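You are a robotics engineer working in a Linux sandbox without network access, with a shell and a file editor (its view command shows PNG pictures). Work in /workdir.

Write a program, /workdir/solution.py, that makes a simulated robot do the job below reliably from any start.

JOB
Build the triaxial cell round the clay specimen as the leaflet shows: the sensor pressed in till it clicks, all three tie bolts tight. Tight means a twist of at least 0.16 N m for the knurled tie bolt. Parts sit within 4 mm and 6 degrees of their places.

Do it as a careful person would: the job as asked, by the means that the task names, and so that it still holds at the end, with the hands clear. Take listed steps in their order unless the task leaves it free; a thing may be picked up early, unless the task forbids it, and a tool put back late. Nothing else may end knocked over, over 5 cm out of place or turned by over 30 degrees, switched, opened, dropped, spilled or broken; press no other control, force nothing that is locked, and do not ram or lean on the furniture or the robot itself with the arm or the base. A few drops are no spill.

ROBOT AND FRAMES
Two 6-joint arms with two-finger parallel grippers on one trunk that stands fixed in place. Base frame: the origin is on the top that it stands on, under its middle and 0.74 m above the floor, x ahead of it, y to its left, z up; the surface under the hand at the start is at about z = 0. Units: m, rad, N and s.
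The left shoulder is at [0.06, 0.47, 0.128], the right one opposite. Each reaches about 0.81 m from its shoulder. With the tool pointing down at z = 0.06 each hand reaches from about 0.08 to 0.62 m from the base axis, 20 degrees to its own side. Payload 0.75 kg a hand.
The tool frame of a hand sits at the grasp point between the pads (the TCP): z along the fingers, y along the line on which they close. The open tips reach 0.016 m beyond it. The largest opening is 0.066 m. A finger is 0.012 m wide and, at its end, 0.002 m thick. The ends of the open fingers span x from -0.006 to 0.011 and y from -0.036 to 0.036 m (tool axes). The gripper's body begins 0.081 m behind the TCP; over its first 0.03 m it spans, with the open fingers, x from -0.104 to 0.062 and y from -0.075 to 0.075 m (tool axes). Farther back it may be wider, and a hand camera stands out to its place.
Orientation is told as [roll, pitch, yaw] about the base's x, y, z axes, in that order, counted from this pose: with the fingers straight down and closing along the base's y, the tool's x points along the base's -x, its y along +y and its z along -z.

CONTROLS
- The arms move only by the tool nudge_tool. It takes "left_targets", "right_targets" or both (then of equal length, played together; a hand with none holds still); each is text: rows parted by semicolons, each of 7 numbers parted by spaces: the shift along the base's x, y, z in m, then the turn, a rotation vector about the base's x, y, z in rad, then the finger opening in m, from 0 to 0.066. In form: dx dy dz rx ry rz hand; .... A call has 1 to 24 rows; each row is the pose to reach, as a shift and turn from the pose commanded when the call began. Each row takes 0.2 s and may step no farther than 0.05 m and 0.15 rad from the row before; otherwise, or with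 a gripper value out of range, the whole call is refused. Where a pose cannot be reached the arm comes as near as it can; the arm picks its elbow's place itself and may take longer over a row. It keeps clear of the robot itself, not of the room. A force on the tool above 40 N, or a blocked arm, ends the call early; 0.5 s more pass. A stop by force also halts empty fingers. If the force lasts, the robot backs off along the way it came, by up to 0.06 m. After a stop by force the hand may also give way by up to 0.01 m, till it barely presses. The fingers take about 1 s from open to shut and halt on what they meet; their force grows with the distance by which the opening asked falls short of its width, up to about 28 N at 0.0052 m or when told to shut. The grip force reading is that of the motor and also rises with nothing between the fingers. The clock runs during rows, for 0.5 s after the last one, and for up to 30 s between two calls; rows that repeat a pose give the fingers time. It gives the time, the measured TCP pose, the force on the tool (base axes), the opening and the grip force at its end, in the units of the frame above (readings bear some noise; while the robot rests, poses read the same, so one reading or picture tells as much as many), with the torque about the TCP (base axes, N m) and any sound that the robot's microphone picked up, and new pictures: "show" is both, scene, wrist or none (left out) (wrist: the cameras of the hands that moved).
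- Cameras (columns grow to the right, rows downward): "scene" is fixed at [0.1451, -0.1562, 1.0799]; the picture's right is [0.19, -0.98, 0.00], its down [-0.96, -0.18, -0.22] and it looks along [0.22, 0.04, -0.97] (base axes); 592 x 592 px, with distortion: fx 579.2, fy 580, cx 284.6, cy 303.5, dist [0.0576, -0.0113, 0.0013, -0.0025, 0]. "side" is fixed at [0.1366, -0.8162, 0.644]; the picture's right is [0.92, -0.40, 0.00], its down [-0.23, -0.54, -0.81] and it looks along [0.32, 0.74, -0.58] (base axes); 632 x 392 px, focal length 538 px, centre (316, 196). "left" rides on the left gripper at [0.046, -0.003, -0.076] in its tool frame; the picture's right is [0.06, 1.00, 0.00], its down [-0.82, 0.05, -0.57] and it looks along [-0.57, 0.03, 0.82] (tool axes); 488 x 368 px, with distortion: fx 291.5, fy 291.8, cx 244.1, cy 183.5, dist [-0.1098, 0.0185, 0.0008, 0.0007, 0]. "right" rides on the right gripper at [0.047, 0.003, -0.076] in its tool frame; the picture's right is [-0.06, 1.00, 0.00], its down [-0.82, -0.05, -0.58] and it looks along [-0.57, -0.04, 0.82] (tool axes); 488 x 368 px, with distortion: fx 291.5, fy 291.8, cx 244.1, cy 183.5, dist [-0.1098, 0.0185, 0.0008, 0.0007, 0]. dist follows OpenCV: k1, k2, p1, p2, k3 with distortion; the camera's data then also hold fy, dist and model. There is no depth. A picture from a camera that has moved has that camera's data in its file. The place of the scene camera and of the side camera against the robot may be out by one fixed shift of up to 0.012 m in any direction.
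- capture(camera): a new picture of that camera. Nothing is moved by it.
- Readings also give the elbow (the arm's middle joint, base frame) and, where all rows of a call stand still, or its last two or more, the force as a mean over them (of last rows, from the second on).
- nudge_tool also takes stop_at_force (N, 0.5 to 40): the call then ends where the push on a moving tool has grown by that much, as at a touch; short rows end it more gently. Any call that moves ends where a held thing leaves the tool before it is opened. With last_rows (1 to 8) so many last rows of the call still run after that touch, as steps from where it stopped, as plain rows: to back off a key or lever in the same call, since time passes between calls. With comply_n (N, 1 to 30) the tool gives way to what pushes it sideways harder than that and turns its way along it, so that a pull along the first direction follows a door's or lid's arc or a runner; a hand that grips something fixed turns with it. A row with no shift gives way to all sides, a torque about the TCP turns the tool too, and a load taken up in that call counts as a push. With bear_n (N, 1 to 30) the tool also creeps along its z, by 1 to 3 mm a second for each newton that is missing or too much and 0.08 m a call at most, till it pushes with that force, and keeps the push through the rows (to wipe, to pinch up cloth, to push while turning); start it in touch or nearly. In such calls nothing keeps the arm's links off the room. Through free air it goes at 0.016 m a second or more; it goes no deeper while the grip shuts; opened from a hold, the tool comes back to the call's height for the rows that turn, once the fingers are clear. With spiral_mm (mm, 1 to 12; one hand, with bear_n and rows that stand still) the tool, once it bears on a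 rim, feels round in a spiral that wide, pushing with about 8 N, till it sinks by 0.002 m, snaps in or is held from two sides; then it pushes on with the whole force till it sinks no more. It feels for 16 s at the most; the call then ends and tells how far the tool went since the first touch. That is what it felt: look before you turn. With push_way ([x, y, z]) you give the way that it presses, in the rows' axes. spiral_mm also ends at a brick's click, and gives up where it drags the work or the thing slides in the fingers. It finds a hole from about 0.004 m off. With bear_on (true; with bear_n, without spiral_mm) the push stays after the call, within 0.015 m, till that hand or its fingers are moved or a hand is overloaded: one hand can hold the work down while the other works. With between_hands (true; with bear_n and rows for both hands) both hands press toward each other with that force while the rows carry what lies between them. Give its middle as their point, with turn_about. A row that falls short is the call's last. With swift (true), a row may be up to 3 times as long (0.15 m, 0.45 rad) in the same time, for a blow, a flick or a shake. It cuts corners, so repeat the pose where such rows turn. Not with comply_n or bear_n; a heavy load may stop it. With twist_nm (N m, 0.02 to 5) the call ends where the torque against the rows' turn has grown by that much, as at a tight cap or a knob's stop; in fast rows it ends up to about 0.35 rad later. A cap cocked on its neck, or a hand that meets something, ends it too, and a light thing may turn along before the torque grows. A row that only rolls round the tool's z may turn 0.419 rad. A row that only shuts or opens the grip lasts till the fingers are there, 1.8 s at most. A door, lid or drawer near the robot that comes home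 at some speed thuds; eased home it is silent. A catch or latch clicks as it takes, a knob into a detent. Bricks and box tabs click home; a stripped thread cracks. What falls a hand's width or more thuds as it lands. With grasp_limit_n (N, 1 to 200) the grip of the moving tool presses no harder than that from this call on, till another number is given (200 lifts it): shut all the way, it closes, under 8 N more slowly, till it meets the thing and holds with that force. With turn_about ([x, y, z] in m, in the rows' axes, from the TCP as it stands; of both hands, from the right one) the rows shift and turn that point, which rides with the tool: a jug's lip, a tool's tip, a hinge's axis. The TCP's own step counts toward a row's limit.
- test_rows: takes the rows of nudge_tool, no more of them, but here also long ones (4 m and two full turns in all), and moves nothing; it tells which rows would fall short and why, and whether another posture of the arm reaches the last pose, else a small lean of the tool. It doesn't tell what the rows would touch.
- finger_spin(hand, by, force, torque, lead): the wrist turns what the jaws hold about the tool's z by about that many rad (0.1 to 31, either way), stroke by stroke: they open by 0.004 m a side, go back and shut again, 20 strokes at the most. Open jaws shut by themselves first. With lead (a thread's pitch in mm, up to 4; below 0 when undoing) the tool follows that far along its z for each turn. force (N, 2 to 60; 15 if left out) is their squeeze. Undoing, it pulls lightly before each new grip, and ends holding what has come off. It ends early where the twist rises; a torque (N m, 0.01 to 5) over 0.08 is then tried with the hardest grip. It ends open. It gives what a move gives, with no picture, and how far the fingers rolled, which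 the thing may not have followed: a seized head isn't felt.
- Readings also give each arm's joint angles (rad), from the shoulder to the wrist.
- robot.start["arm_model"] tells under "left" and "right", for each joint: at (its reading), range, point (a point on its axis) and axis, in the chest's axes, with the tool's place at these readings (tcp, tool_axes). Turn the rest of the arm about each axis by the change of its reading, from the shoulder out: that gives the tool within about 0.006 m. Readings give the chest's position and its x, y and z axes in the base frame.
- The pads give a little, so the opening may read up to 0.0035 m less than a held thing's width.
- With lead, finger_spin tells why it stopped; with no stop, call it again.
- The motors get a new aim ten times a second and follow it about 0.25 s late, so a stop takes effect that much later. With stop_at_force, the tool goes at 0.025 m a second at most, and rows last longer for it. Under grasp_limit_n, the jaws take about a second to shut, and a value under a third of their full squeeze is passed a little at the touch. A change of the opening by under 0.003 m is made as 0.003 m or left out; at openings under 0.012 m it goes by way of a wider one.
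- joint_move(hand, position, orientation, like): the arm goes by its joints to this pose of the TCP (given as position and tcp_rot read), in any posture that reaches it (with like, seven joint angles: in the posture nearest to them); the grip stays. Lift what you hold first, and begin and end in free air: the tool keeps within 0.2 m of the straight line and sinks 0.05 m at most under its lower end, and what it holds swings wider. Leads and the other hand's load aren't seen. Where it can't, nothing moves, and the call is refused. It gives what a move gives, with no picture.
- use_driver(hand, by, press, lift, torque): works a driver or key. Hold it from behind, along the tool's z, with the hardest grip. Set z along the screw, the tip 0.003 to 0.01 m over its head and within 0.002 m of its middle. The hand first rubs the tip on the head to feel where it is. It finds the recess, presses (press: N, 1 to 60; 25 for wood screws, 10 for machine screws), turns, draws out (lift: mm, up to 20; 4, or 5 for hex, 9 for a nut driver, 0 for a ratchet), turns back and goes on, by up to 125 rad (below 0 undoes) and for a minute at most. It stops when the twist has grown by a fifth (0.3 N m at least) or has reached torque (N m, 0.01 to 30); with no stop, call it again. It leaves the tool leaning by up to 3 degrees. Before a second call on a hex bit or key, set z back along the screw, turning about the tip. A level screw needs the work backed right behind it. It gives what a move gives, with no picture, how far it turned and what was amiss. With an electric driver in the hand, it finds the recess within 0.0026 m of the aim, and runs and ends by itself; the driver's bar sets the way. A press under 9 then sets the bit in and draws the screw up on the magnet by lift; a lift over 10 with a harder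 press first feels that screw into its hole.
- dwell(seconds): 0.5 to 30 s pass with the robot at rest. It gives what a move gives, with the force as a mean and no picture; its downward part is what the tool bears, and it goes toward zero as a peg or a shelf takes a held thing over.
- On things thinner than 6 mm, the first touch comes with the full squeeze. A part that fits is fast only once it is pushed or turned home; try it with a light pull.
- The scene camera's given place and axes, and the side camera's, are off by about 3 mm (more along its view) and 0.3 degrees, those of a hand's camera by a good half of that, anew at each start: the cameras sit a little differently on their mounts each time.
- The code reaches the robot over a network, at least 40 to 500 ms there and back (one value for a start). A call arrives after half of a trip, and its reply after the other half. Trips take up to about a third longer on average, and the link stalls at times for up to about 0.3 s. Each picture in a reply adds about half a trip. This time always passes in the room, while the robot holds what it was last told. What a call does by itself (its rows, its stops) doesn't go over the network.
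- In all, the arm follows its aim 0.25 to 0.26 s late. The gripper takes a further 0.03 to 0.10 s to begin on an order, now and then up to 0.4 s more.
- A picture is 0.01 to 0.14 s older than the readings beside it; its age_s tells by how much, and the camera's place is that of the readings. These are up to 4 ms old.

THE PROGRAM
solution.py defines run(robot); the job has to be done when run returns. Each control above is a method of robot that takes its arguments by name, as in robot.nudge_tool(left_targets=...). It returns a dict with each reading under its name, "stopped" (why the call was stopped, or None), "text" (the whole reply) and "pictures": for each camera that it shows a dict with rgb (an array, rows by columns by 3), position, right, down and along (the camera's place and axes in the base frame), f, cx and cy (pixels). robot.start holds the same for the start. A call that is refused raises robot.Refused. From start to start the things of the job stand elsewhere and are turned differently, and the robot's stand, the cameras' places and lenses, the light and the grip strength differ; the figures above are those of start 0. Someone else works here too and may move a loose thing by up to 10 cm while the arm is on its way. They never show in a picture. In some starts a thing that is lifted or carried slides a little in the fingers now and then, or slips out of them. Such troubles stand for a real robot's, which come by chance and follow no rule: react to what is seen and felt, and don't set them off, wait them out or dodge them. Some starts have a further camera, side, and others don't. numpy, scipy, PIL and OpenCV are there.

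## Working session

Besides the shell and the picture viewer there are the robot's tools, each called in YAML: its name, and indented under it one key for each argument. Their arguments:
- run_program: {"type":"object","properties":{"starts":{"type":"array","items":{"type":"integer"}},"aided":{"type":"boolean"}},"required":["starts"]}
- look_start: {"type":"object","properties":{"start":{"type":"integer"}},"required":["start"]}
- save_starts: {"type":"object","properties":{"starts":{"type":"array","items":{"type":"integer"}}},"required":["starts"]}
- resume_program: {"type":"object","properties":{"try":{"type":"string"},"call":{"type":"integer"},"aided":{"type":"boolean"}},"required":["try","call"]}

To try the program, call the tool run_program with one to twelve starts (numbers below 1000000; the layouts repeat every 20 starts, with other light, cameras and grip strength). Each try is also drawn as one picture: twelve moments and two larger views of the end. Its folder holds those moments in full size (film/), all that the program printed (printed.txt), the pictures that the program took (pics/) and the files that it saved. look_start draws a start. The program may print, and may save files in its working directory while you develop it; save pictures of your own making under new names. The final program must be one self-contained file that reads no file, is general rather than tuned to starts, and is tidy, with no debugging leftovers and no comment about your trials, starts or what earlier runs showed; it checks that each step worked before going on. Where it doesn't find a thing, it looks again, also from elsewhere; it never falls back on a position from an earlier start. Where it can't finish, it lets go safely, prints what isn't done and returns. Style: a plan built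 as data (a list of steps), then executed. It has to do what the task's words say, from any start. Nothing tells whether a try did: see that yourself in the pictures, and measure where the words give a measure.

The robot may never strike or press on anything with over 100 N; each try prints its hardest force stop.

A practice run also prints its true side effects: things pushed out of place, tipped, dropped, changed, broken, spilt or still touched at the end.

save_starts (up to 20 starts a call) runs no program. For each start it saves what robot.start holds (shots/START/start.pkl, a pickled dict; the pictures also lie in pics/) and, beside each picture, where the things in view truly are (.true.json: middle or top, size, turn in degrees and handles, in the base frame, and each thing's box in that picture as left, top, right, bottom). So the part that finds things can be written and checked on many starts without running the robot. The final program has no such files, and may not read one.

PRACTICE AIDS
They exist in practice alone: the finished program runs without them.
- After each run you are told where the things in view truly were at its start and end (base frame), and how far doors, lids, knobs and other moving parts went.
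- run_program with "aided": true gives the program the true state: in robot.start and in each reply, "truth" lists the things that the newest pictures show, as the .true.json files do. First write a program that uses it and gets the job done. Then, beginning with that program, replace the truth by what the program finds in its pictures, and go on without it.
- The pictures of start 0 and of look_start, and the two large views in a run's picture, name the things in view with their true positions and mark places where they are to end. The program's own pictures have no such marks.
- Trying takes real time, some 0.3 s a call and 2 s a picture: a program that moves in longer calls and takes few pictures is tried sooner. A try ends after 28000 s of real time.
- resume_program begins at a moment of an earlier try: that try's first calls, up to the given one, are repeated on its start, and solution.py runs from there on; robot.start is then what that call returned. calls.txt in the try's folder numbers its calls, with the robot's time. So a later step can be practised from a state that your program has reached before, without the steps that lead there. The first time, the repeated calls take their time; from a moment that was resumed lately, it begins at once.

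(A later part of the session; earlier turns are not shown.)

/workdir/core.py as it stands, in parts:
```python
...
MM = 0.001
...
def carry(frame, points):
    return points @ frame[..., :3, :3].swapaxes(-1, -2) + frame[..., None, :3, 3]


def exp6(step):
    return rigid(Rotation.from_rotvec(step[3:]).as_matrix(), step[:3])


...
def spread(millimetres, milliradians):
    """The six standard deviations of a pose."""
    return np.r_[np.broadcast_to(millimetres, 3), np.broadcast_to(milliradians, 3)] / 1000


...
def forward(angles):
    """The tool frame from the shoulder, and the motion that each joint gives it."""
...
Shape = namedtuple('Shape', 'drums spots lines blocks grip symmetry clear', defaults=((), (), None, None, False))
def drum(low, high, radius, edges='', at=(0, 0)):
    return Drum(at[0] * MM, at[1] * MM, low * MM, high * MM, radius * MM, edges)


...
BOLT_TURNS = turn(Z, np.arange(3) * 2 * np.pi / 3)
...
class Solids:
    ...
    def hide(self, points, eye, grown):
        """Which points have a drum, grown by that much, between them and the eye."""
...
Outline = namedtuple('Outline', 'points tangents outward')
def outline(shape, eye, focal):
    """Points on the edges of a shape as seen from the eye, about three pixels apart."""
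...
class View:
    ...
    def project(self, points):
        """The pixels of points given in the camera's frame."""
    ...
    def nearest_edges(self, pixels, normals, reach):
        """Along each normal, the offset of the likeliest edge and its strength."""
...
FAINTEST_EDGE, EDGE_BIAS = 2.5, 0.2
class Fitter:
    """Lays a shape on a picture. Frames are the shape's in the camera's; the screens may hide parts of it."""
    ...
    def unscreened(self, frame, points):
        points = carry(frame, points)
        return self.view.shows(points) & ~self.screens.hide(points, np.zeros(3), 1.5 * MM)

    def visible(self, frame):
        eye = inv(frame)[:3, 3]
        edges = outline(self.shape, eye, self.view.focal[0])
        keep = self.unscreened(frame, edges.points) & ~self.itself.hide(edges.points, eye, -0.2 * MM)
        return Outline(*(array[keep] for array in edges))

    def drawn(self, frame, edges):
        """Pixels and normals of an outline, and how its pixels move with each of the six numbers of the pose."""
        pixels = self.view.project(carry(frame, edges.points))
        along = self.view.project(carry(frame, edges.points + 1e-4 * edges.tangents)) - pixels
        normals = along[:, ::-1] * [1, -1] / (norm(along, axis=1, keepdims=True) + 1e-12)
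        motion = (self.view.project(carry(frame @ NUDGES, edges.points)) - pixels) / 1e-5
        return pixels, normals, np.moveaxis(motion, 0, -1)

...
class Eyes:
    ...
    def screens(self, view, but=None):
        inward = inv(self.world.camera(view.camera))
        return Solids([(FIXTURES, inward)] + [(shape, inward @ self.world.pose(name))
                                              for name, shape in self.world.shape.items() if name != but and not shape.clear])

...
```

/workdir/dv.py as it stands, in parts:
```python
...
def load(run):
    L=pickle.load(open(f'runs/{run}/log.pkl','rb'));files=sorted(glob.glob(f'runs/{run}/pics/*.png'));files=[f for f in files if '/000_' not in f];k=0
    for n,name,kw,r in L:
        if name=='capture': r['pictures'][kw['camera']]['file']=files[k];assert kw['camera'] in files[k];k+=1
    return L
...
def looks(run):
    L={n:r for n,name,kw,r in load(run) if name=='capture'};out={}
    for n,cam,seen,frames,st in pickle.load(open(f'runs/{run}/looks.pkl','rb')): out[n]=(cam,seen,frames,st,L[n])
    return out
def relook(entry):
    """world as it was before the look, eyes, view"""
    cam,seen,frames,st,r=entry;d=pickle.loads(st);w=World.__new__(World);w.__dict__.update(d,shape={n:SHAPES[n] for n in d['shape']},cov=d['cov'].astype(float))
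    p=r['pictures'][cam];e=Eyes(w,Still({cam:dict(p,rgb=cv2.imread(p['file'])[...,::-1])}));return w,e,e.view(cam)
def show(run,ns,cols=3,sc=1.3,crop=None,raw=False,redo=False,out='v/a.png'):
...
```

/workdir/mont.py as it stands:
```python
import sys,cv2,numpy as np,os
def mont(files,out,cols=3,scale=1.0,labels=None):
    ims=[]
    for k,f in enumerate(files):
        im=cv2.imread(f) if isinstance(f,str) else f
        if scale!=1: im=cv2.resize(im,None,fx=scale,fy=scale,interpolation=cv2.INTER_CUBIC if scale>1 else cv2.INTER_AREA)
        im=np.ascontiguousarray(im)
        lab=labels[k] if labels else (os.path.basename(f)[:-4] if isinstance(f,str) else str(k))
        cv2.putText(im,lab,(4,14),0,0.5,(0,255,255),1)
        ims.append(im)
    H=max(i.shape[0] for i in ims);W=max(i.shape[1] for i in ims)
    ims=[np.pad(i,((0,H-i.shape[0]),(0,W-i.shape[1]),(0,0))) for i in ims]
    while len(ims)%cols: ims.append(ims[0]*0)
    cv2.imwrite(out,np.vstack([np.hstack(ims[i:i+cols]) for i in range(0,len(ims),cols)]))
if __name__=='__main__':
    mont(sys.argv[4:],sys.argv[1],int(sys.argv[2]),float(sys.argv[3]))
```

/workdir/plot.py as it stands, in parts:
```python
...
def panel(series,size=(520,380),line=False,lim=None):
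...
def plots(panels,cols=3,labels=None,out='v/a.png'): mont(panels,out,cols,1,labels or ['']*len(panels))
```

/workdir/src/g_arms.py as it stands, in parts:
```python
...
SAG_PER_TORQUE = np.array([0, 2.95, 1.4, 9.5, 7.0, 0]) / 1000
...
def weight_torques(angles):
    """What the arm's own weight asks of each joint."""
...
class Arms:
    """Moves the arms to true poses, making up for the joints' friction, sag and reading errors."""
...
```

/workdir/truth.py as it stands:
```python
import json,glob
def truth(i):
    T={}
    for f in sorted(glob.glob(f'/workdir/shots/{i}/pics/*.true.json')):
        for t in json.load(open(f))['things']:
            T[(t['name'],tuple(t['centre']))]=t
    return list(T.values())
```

resume_program:
  try: "runs/012_start18"
  call: 48

```text
start 18: the program ran to its end; ended at 252 s after 67 calls; force stops 0; side effects: tx base is still touched; picture: runs/015_start18/film.png
truly, at the start (base frame, m): triaxial cell base middle [0.203, -0.048, 0.021], turned 176.0 degrees; porous stone middle [0.449, -0.1, 0.004], turned 11.0 degrees; clay specimen middle [0.389, -0.117, 0.035], turned 97.0 degrees; porous stone middle [0.223, 0.188, 0.004], turned 107.0 degrees; loading cap middle [0.431, 0.35, 0.008], turned -102.0 degrees; clear tube middle [0.301, 0.165, 0.066], turned 19.0 degrees; head plate middle [0.092, 0.287, 0.018], turned -157.0 degrees; loading ram middle [0.249, -0.316, 0.038], turned -90.0 degrees; pressure sensor middle [0.459, -0.499, 0.012], turned 102.0 degrees; knurled tie bolt middle [0.485, -0.262, 0.095], turned -104.0 degrees; knurled tie bolt middle [0.466, -0.34, 0.095], turned -104.0 degrees; knurled tie bolt middle [0.447, -0.418, 0.095], turned -104.0 degrees; bolt rack middle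 [0.426, -0.33, 0.024], turned -104.0 degrees; leaflet middle [0.66, -0.128, 0.133], turned -95.0 degrees
truly, at the end (base frame, m): triaxial cell base middle [0.202, -0.051, 0.021], turned 174.0 degrees; porous stone middle [0.449, -0.1, 0.004], turned 11.0 degrees; clay specimen middle [0.389, -0.117, 0.035], turned 97.0 degrees; porous stone middle [0.223, 0.188, 0.004], turned 107.0 degrees; loading cap middle [0.431, 0.35, 0.008], turned -102.0 degrees; clear tube middle [0.301, 0.165, 0.066], turned 19.0 degrees; head plate middle [0.092, 0.287, 0.018], turned -157.0 degrees; loading ram middle [0.249, -0.316, 0.038], turned -90.0 degrees; pressure sensor middle [0.459, -0.499, 0.012], turned 102.0 degrees; knurled tie bolt middle [0.485, -0.262, 0.095], turned -104.0 degrees; knurled tie bolt middle [0.466, -0.34, 0.095], turned -104.0 degrees; knurled tie bolt middle [0.447, -0.418, 0.095], turned -104.0 degrees; bolt rack middle [0.426, -0.33, 0.024], turned -104.0 degrees
```

```bash
cd /workdir && cat runs/015_start18/dev.txt | head; cat > t_k3.py <<'E'
from dv import *
from plot import *
def tau(r,h,q):
    T,M=forward(q);F=np.array(r.get(h+'_mean force',r[h+'_ft_force']));N=np.array(r[h+'_wrist_torque'])
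    return M.T@np.r_[F,N+np.cross(T[:3,3],F)]
O=pickle.load(open('runs/015_start18/out.pkl','rb'))
D=np.array([np.r_[j,aim+SAG_PER_TORQUE*weight_torques(q)-q,tau(r,'right',q),q] for j,aim,q,r,st in O])
np.set_printoptions(precision=2)
plots([panel([(D[m,1+j]*1000,D[m,7+j]) for m in (D[:,0]!=j,D[:,0]==j)],line=True) for j in range(6)],3,['q%d'%(j+1) for j in range(6)])
for j in range(6):
    m=D[:,0]==j;print(j,1/np.polyfit(D[m,1+j]*1000,D[m,7+j],1)[0],(D[m,13+j]-D[0,13+j])*1000)
for j,aim,q,r,st in O[:30]: print(j,r['right_mean force'],r['right_wrist_torque'],r['right_position'])
E
python3 t_k3.py
```

```text
  51 move r 11 rows t=147 miss [-0.7 -0.7 -1.4] 
  52 look right ok: be s1 te  
  53 move r 5 rows t=150 miss [-0.1  1.2  0.1] 
  54 move r 1 rows t=152 miss [0.1 0.7 0.3] 
  55 grip r 0 -> 34.5 33.1 
0 -6.444355158333633 [ 0.    2.99  6.95  6.95  1.69 -1.38 -3.21 -5.31 -3.52 -0.27]
1 -6.830246043549949 [-0.24 -0.41  1.38  1.74  1.64  1.3   1.    1.16 -0.23 -0.49]
2 -2.630905853321438 [ 5.27  9.93 15.58 16.63  8.43  6.07  5.01 -1.47 -1.56 -0.6 ]
3 -20.089156432997996 [  8.73  24.22  47.01  32.86   6.54  -9.99 -24.03 -48.95 -38.12 -12.27]
4 -14.41196937861393 [ -0.6   17.64  29.77  31.16  27.4   19.54  -1.72 -23.83 -24.89 -17.26]
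5 -66.48815426374095 [ -8.94  -2.89   3.51   5.51   4.1  -14.11 -19.5  -36.4  -34.77 -33.3 ]
0 [3.84, -4.55, -3.88] [0.43, 0.26, -0.07] [0.1994, -0.0762, 0.0516]
0 [8.58, -6.69, -4.23] [0.41, 0.23, -0.21] [0.1993, -0.0762, 0.0515]
0 [15.42, -4.1, -2.28] [0.35, 0.29, -0.26] [0.1991, -0.0762, 0.0515]
0 [6.2, -4.99, -7.0] [0.27, -0.25, -0.05] [0.1991, -0.0762, 0.0514]
0 [0.75, 1.71, 0.4] [-0.51, -0.08, 0.14] [0.1993, -0.0763, 0.0515]
0 [-4.72, 4.03, -1.52] [-0.17, -0.38, 0.15] [0.1994, -0.0763, 0.0515]
0 [-8.89, 5.93, -3.34] [-0.26, -0.37, 0.29] [0.1995, -0.0763, 0.0515]
0 [-13.32, 7.66, -3.55] [0.31, -0.08, 0.48] [0.1996, -0.0763, 0.0514]
0 [-6.22, 2.41, -1.61] [0.28, 0.34, 0.36] [0.1995, -0.0763, 0.0515]
0 [2.38, 3.64, 1.64] [-0.19, 0.49, 0.2] [0.1994, -0.0763, 0.0514]
1 [-1.22, -3.78, 5.66] [-0.04, 0.07, 0.02] [0.1994, -0.0763, 0.0514]
1 [-2.56, -7.22, 15.69] [-0.31, 0.1, 0.02] [0.1993, -0.0763, 0.0513]
1 [-6.07, -15.4, 16.32] [0.31, -0.01, 0.07] [0.1993, -0.0762, 0.0513]
1 [-2.46, -7.02, 7.53] [0.36, 0.0, 0.05] [0.1994, -0.0762, 0.0513]
1 [2.31, 5.51, -1.19] [-0.37, -0.03, -0.05] [0.1994, -0.0762, 0.0514]
1 [2.62, 9.89, 0.26] [-0.51, -0.17, -0.09] [0.1994, -0.0762, 0.0514]
1 [0.36, 4.01, -10.93] [0.19, -0.36, -0.03] [0.1994, -0.0763, 0.0514]
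1 [3.79, 12.49, -7.57] [-0.45, -0.17, -0.07] [0.1994, -0.0763, 0.0514]
1 [4.5, 8.96, -9.8] [-0.11, 0.35, 0.15] [0.1994, -0.0763, 0.0514]
1 [3.18, 5.92, -4.62] [0.08, 0.39, 0.17] [0.1994, -0.0763, 0.0514]
2 [5.41, 14.76, 2.34] [-0.32, 0.08, 0.07] [0.1994, -0.0763, 0.0514]
2 [7.81, 23.38, 4.09] [-0.28, 0.0, -0.05] [0.1994, -0.0764, 0.0513]
2 [10.6, 29.2, 3.64] [-0.12, 0.09, 0.02] [0.1994, -0.0766, 0.0513]
2 [6.07, 14.71, -0.96] [0.15, 0.27, 0.16] [0.1994, -0.0766, 0.0513]
2 [-1.01, -3.52, -8.89] [0.52, 0.12, 0.05] [0.1993, -0.0766, 0.0514]
2 [-2.33, -7.39, -10.55] [0.49, 0.02, 0.16] [0.1993, -0.0766, 0.0515]
2 [-2.06, -9.61, -9.36] [0.47, 0.15, 0.13] [0.1993, -0.0765, 0.0515]
2 [-3.39, -13.16, -5.68] [0.36, 0.2, 0.15] [0.1993, -0.0765, 0.0515]
2 [-0.19, -4.42, -3.94] [0.32, 0.26, 0.19] [0.1993, -0.0764, 0.0515]
2 [1.18, 2.87, 5.91] [-0.51, 0.1, 0.01] [0.1993, -0.0764, 0.0514]
```

View /workdir/v/a.png

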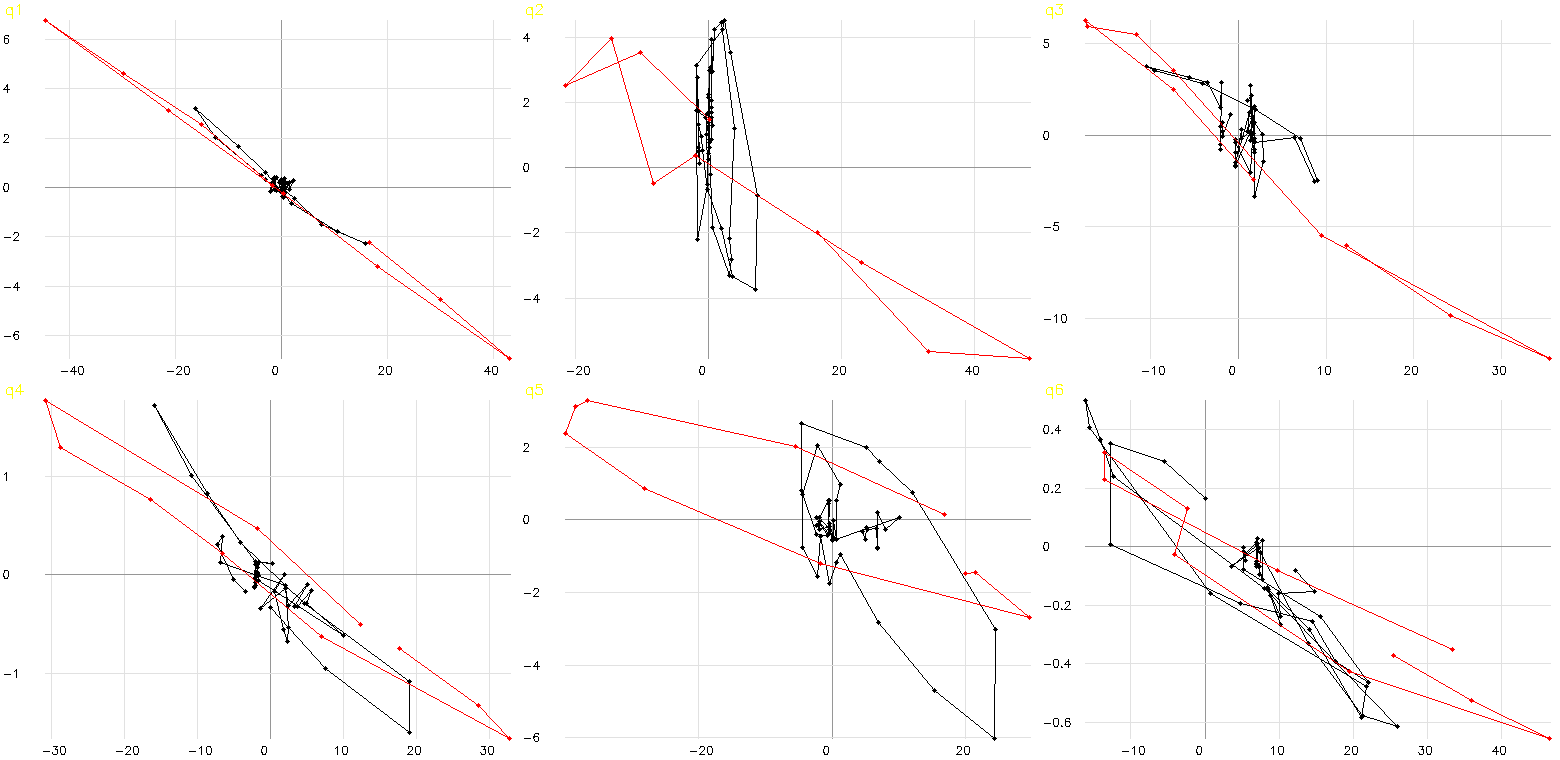

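```bash
cd /workdir
python3 - <<'E'
from dv import *
show('014_start18',[65,71,74,91],cols=2,sc=1.8)
E
```

```text
(no output)
```

View /workdir/v/a.png

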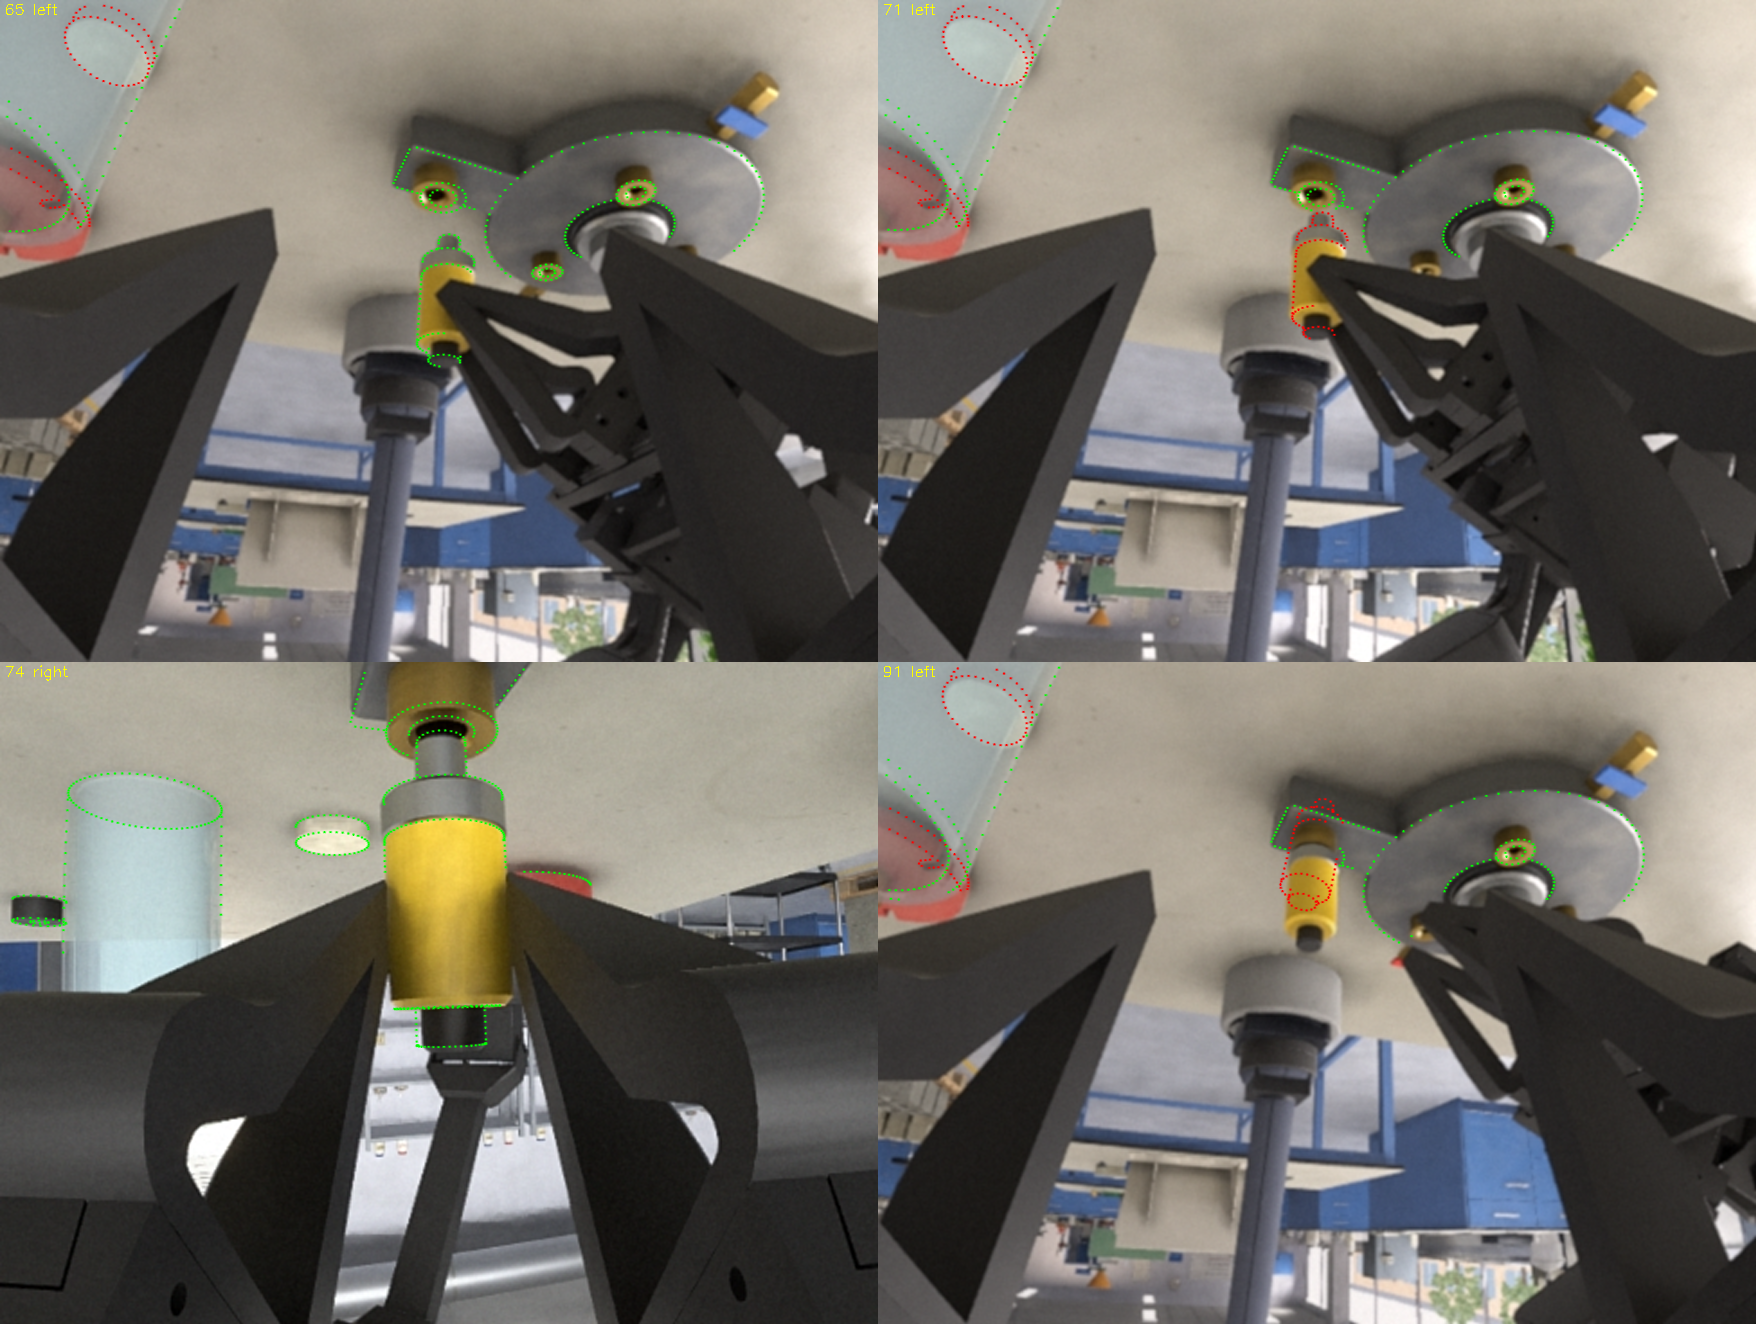

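```bash
cd /workdir && python3 - <<'E'
from dv import *
show('014_start18',[65,71],cols=2,sc=8,crop=('base',[0,-106,62],110),out='v/b.png')
show('014_start18',[70,74],cols=2,sc=4,crop=('sensor',[0,0,-14],220),out='v/c.png')
a,b=cv2.imread('v/b.png'),cv2.imread('v/c.png');cv2.imwrite('v/a.png',np.vstack([a,b]))
E
```

```text
(no output)
```

View /workdir/v/a.png

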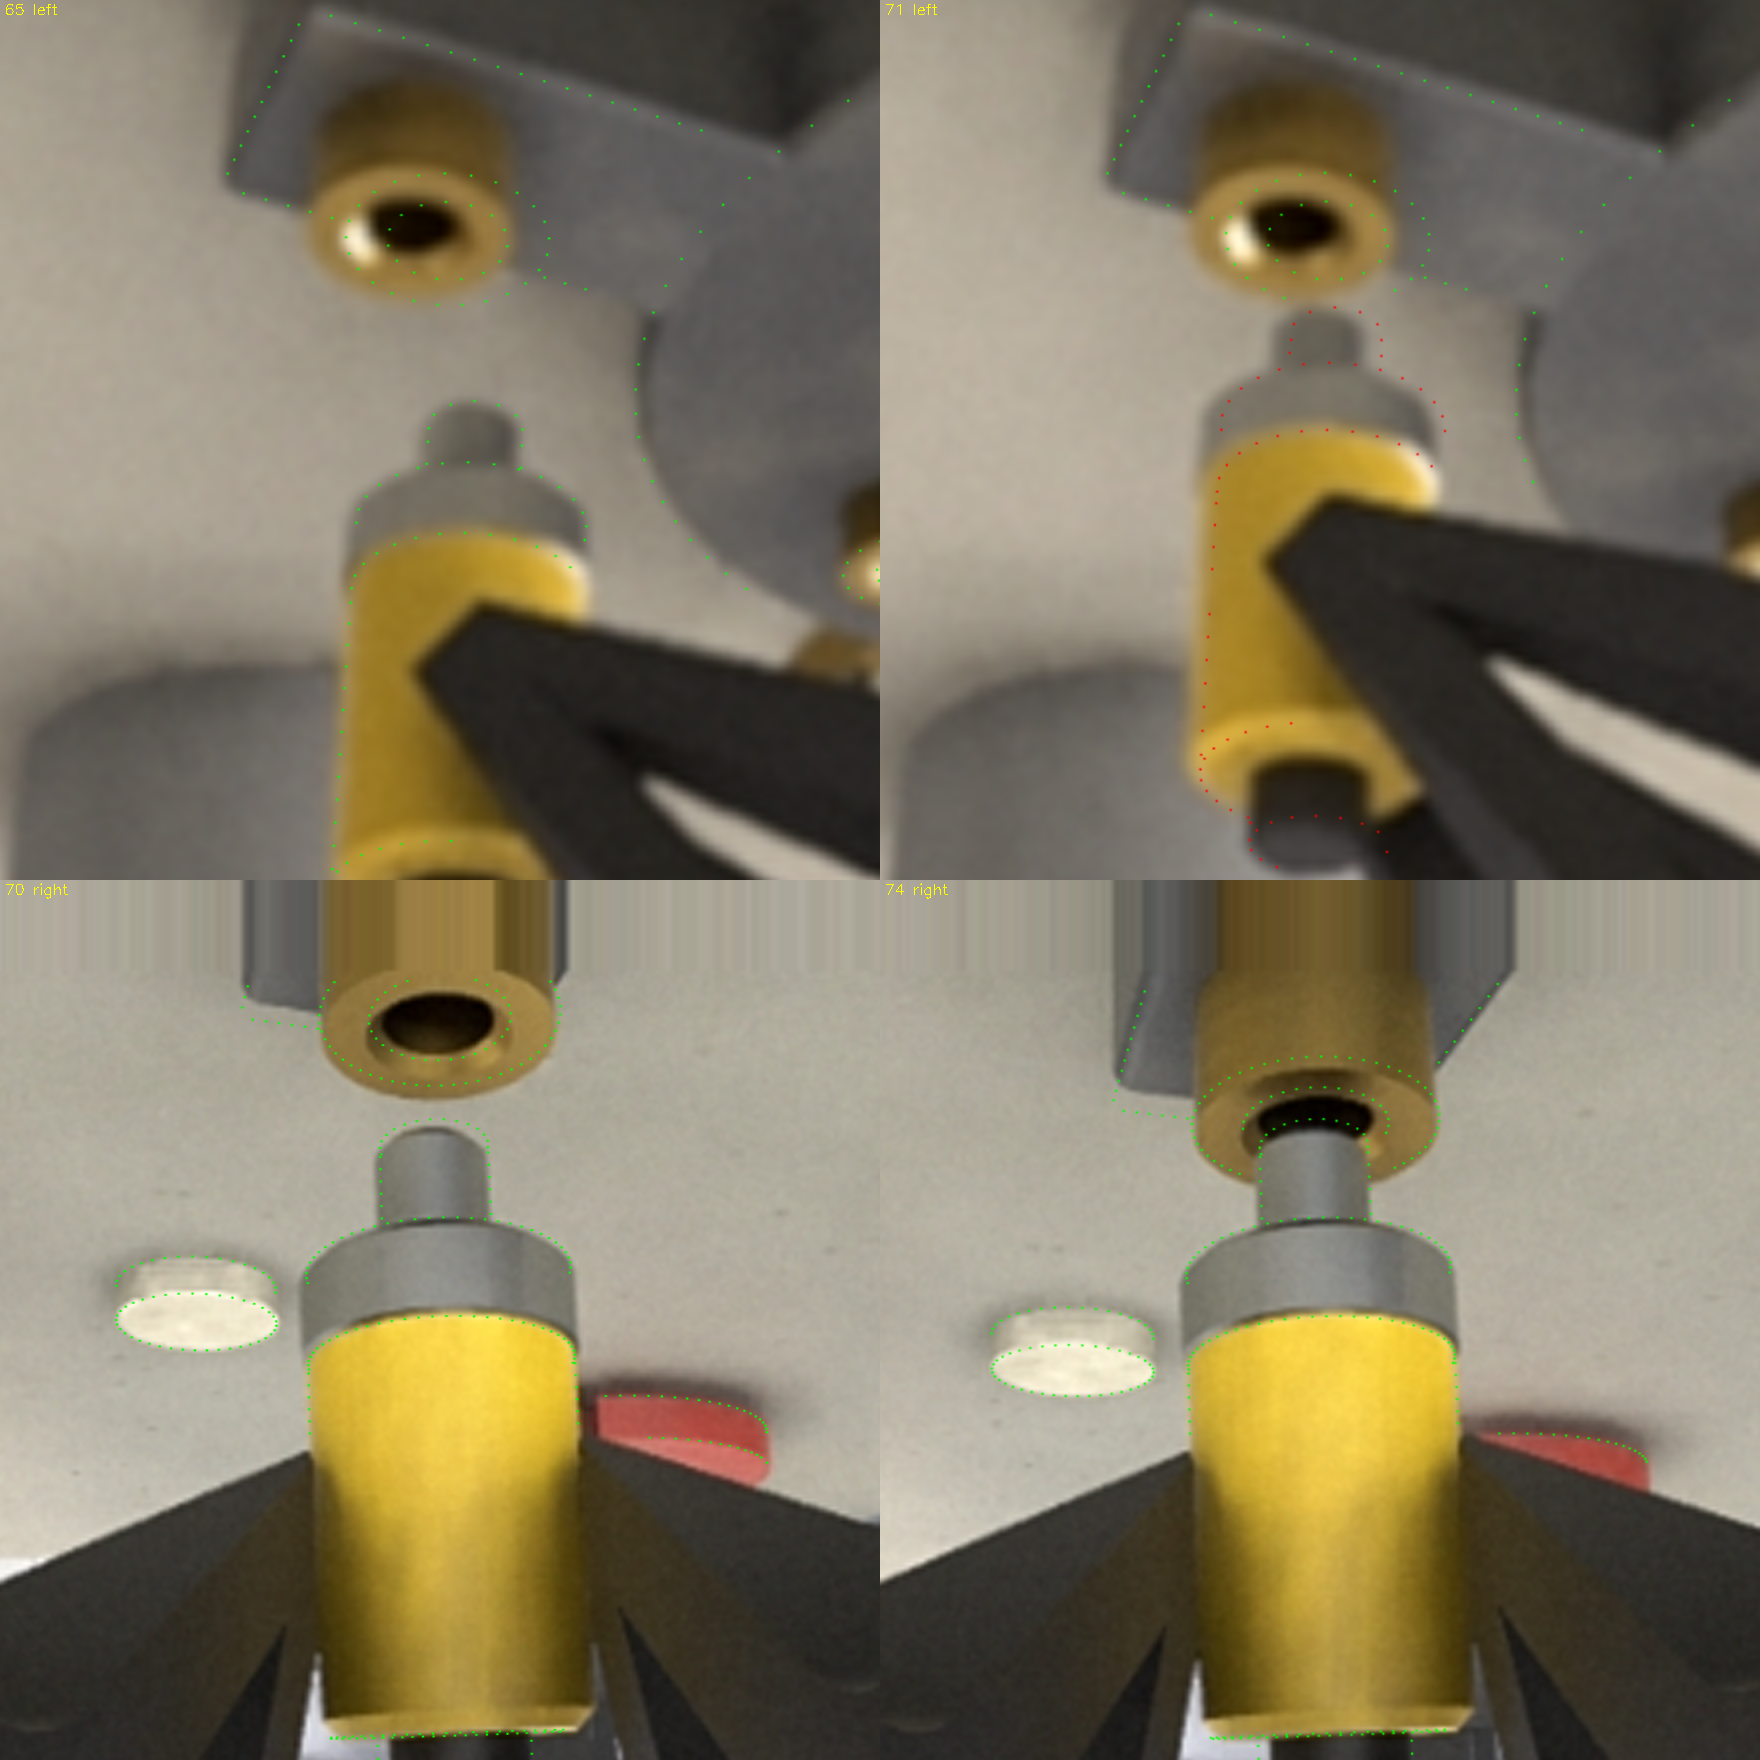

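```bash
cd /workdir && cat > shapefit.py <<'E'
from dv import *
def gather(runs,name,far=0.35,every=1):
    out=[]
    for run in runs:
        for n,K in list(looks(run).items())[::every]:
            cam,seen,frames,st,r=K
            for k in frames:
                if k.split()[0]==name and cam!='scene' and seen.get(k) and norm(frames[k][:3,3])<far:
                    w,e,v=relook(K)
                    if k in w.shape: out.append([v,frames[k].copy(),e.screens(v,k),f'{run}:{n}'])
    return out
def fit(V,build,p,sig=2.0,reaches=(5,4,3,2,2)):
    names=list(p);x=np.array([p[k] for k in names],float);x0=x.copy();n=len(x)
    B=lambda x:build(**dict(zip(names,x)))
    for reach in reaches:
        H=np.eye(n)/sig**2;g=(x0-x)/sig**2;sh=B(x);ps=[B(x+1e-4*d) for d in np.eye(n)];keepers=[];sup=[]
        for item in V:
            v,fr,scr,_=item;F=Fitter(v,sh,scr);eye=inv(fr)[:3,3];o=outline(sh,eye,v.focal[0])
            keep=F.unscreened(fr,o.points)&~F.itself.hide(o.points,eye,-0.2*MM)
            if keep.sum()<25: continue
            os_=[outline(s,eye,v.focal[0]) for s in ps]
            if any(len(q.points)!=len(keep) for q in os_): continue
            e=Outline(*(a[keep] for a in o));px,nm,mo=F.drawn(fr,e)
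            Js=np.array([((v.project(carry(fr,q.points[keep]))-px)*nm).sum(1)/1e-4 for q in os_]).T;Jp=np.einsum('ni,nij->nj',nm,mo)
            off,stg=v.nearest_edges(px,nm,reach);wt=np.clip((stg-FAINTEST_EDGE)/6,0,1)/(1+(off/(0.35*reach))**2);sup.append(((abs(off)<.9)&(stg>3.5)).mean())
            wt*=4*min(1,60/wt.sum())
            A=Jp.T@(Jp*wt[:,None])+np.diag(spread(1.0,6)**-2);Bm=Jp.T@(Js*wt[:,None]);a=Jp.T@(wt*off)
            H+=Js.T@(Js*wt[:,None])-Bm.T@np.linalg.solve(A,Bm);g+=Js.T@(wt*off)-Bm.T@np.linalg.solve(A,a);keepers.append((item,A,Bm,a))
        dx=np.linalg.solve(H,g);x+=dx
        for item,A,Bm,a in keepers: item[1]=item[1]@exp6(np.linalg.solve(A,a-Bm@dx))
    print(len(keepers),'views support %.2f'%np.mean(sup),' '.join('%s=%.2f(%.2f)'%t for t in zip(names,x,np.sqrt(np.diag(inv(H))))))
    return B(x)
def picture(V,sh,idx,at,size=110,sc=5,cols=3):
    ims=[]
    for i in idx:
        v,fr,scr,lb=V[i];im=cv2.resize(v.rgb[...,::-1].astype(np.uint8),None,fx=sc,fy=sc,interpolation=cv2.INTER_CUBIC)
        for u in v.project(carry(fr,Fitter(v,sh,scr).visible(fr).points)): cv2.circle(im,tuple(np.round(((u+.5)*sc-.5)*16).astype(int)),20,(0,255,0),-1,cv2.LINE_AA,4)
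        u=v.project(carry(fr,np.array([at])*MM))[0];ims.append(cv2.getRectSubPix(im,(int(size*sc),)*2,tuple(map(float,(u+.5)*sc-.5))))
    mont(ims,'v/a.png',cols,1,[V[i][3] for i in idx])
E
cat > t_s.py <<'E'
from shapefit import *
V=gather(['012_start18','014_start18'],'base')
def base(py,pr,pz,pc,aw,ae,ir,iz,ic,R,gr,gz,pedr,bc,sr,sz):
    P=(0,py);I=BOLT_TURNS@[0,bc,0]
    return Shape(drums=[drum(0,24,R,'t'),drum(gz,gz,gr,'t'),drum(24,sz,sr,'t'),drum(29,42,pedr,'t'),drum(24,pz,pr,'t',P),drum(pz,pz,pc,'t',P)]+[d for at in I for d in (drum(24,iz,ir,'t',at),drum(iz,iz,ic,'t',at))],
      lines=lines((-aw,-80,24),(-aw,ae,24),(aw,ae,24),(aw,-80,24)),spots=[])
sh=fit(V,base,dict(py=-109.5,pr=11,pz=36,pc=7,aw=15,ae=-128,ir=9,iz=34,ic=4.6,R=75,gr=30,gz=24,pedr=17.5,bc=46,sr=25.5,sz=29))
near=np.argsort([norm(v[1][:3,3]) for v in V]);picture(V,sh,near[::len(near)//8][:6],(0,-40,30),260,2.3)
V=gather(['012_start18','014_start18'],'sensor')
def sensor(r,top,cr,cz,nr,nz,gr,gz):
    return Shape(drums=[drum(-10,top,r,'tbs'),drum(cz,-10,cr,'bs'),drum(nz,cz,nr,'bs'),drum(top,gz,gr,'ts')],spots=[])
sh=fit(V,sensor,dict(r=11.5,top=22,cr=12,cz=-18,nr=4.8,nz=-30,gr=6,gz=29))
E
python3 t_s.py; python3 -c "
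from truth import truth
for t in truth(18): print(t['name'],t.get('size'))"
```

```text
61 views support 0.90 py=-109.22(0.14) pr=10.97(0.04) pz=37.07(0.07) pc=6.74(0.05) aw=15.73(0.04) ae=-127.74(0.12) ir=9.03(0.02) iz=35.36(0.04) ic=5.19(0.02) R=74.55(0.05) gr=30.30(0.02) gz=25.40(0.05) pedr=17.07(0.15) bc=45.88(0.03) sr=25.42(0.02) sz=30.09(0.05)
15 views support 0.80 r=11.43(0.03) top=22.01(0.07) cr=11.95(0.03) cz=-17.02(0.03) nr=4.82(0.04) nz=-28.80(0.07) gr=5.86(0.03) gz=29.20(0.08)
triaxial cell base [0.208, 0.203, 0.042]
porous stone [0.035, 0.035, 0.008]
clay specimen [0.035, 0.035, 0.07]
porous stone [0.035, 0.035, 0.008]
loading cap [0.035, 0.035, 0.016]
clear tube [0.06, 0.06, 0.132]
head plate [0.113, 0.114, 0.036]
loading ram [0.02, 0.02, 0.075]
pressure sensor [0.024, 0.023, 0.06]
knurled tie bolt [0.028, 0.028, 0.174]
knurled tie bolt [0.028, 0.028, 0.174]
knurled tie bolt [0.028, 0.028, 0.174]
bolt rack [0.22, 0.14, 0.048]
leaflet [0.42, 0.193, 0.265]
```

View /workdir/v/a.png

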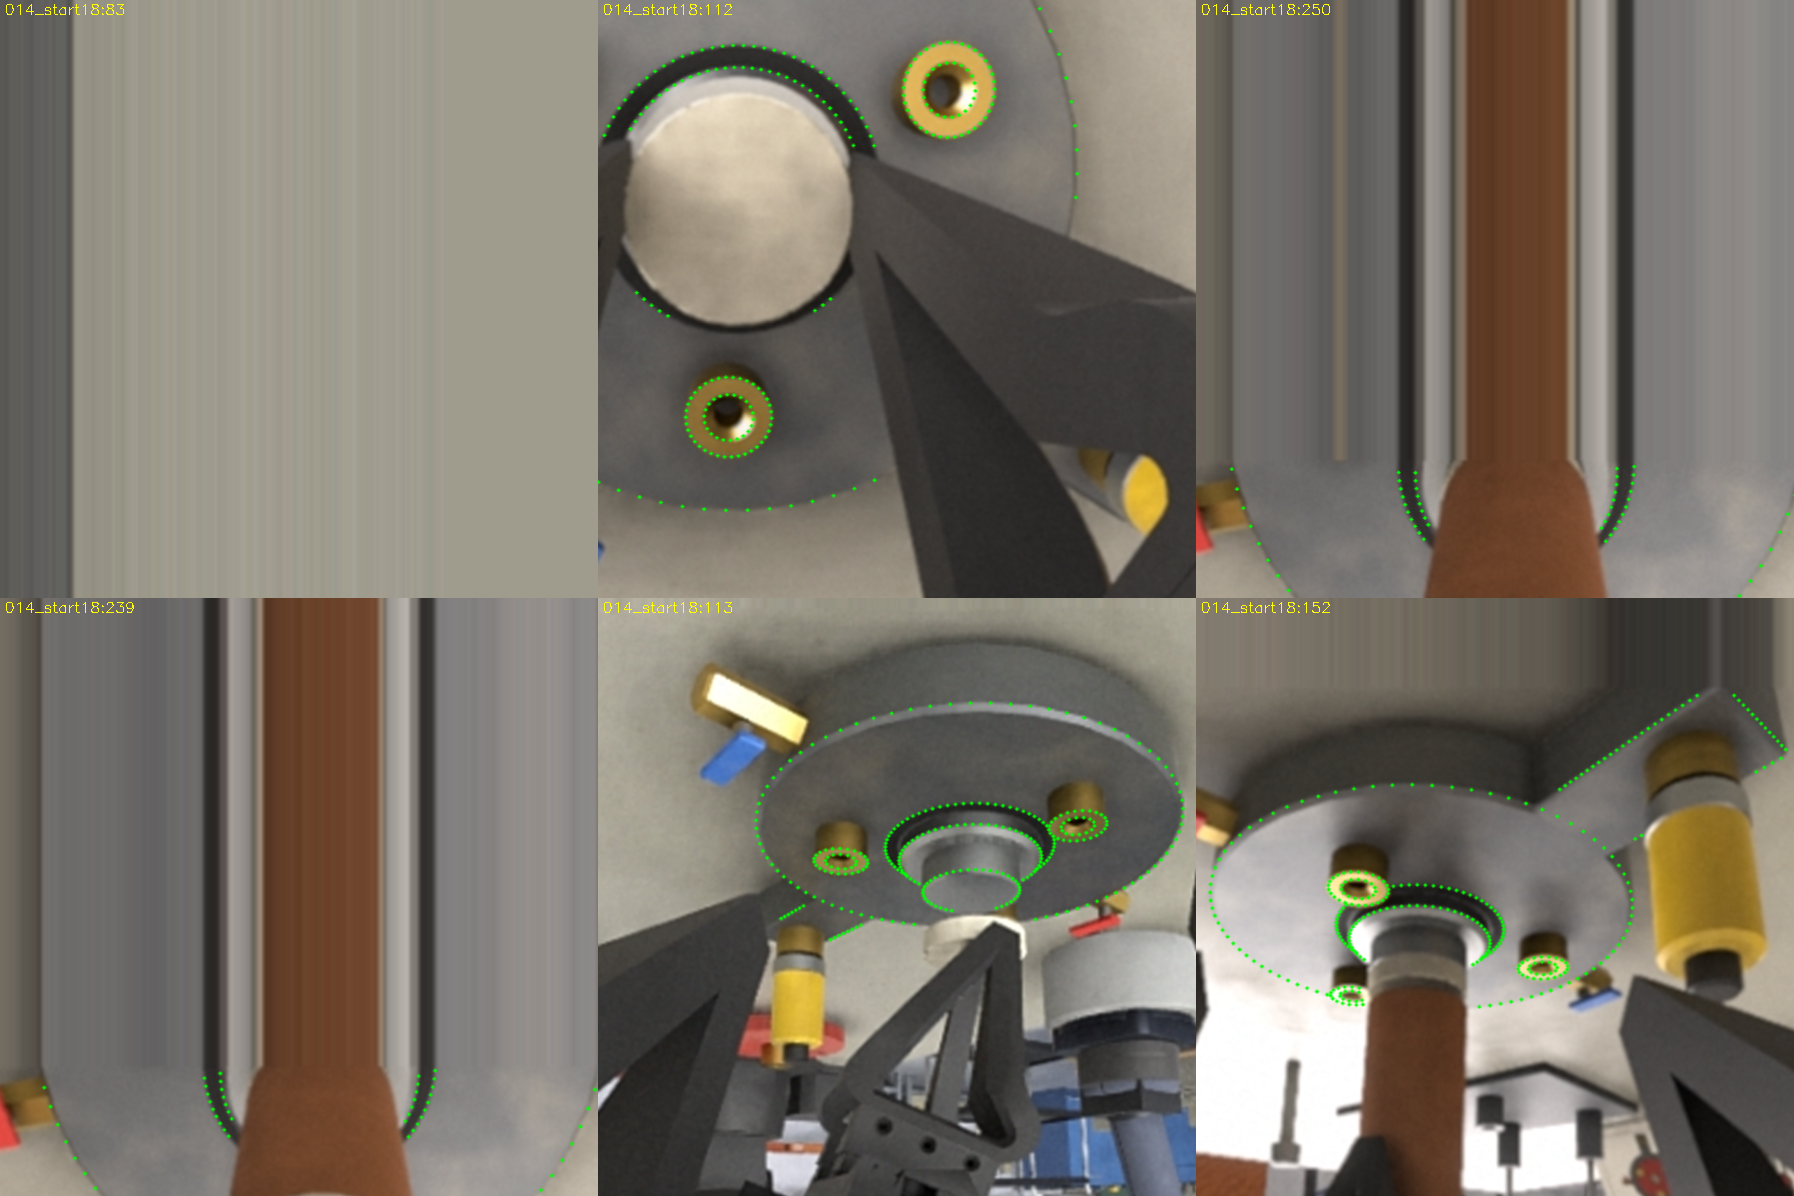

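```bash
cd /workdir && cat > t_s.py <<'E'
from shapefit import *
R_=['012_start18','014_start18']
V=gather(R_,'base')
def base(py,pr,pz,pc,aw,ae,az,ir,iz,ic,R,dz,gr,gz,pedr,bc,sr,sz):
    P=(0,py);I=BOLT_TURNS@[0,bc,0]
    return Shape(drums=[drum(0,dz,R,'t'),drum(gz,gz,gr,'t'),drum(24,sz,sr,'t'),drum(29,42,pedr,'t'),drum(24,pz,pr,'t',P),drum(pz,pz,pc,'t',P)]+[d for at in I for d in (drum(24,iz,ir,'t',at),drum(iz,iz,ic,'t',at))],
      lines=lines((-aw,-80,az),(-aw,ae,az),(aw,ae,az),(aw,-80,az)),spots=[])
sh=fit(V,base,dict(py=-109.5,pr=11,pz=36,pc=7,aw=16,ae=-128,az=23.5,ir=9,iz=34,ic=5.2,R=75,dz=23,gr=30,gz=24,pedr=17.5,bc=46,sr=25.5,sz=29),reaches=(3,3,2,2,2,2))
V=gather(R_,'stone');fit(V,lambda r,t,b:Shape([drum(b,t,r,'tb')],[]),dict(r=17.5,t=8,b=0))
V=gather(R_,'cap');fit(V,lambda r,t,b,r2,z2:Shape([drum(b,t,r,'tb'),drum(z2,z2,r2,'t')],[]),dict(r=17.5,t=16,b=0,r2=6,z2=16))
V=gather(R_,'clay');fit(V,lambda r,t,b:Shape([drum(b,t,r,'tbs')],[]),dict(r=17.5,t=70,b=0))
V=gather(R_,'tube');fit(V,lambda r,t,b,ri:Shape([drum(b,t,r,'tbs'),drum(t,t,ri,'t')],[],clear=True),dict(r=30,t=132,b=0,ri=26))
E
python3 t_s.py; python3 - <<'E'
from dv import *
show('014_start18',[78,81,91,107,113,152],cols=3,sc=8,crop=('base',[0,-109,50],70),raw=True)
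E
```

```text
61 views support 0.90 py=-110.14(0.15) pr=10.85(0.04) pz=36.10(0.15) pc=6.69(0.05) aw=15.86(0.04) ae=-128.57(0.13) az=22.74(0.15) ir=9.08(0.02) iz=34.04(0.11) ic=5.23(0.02) R=75.07(0.05) dz=22.52(0.12) gr=30.46(0.03) gz=24.09(0.12) pedr=17.08(0.15) bc=46.13(0.04) sr=25.57(0.02) sz=28.80(0.12)
36 views support 0.94 r=17.31(0.03) t=8.54(0.23) b=1.28(0.23)
14 views support 0.96 r=17.50(0.06) t=16.09(0.35) b=0.08(0.40) r2=6.32(0.02) z2=16.18(0.35)
41 views support 0.98 r=17.41(0.02) t=70.55(0.23) b=0.56(0.29)
18 views support 0.75 r=30.04(0.05) t=131.92(0.38) b=-0.08(0.36) ri=25.90(0.06)
```

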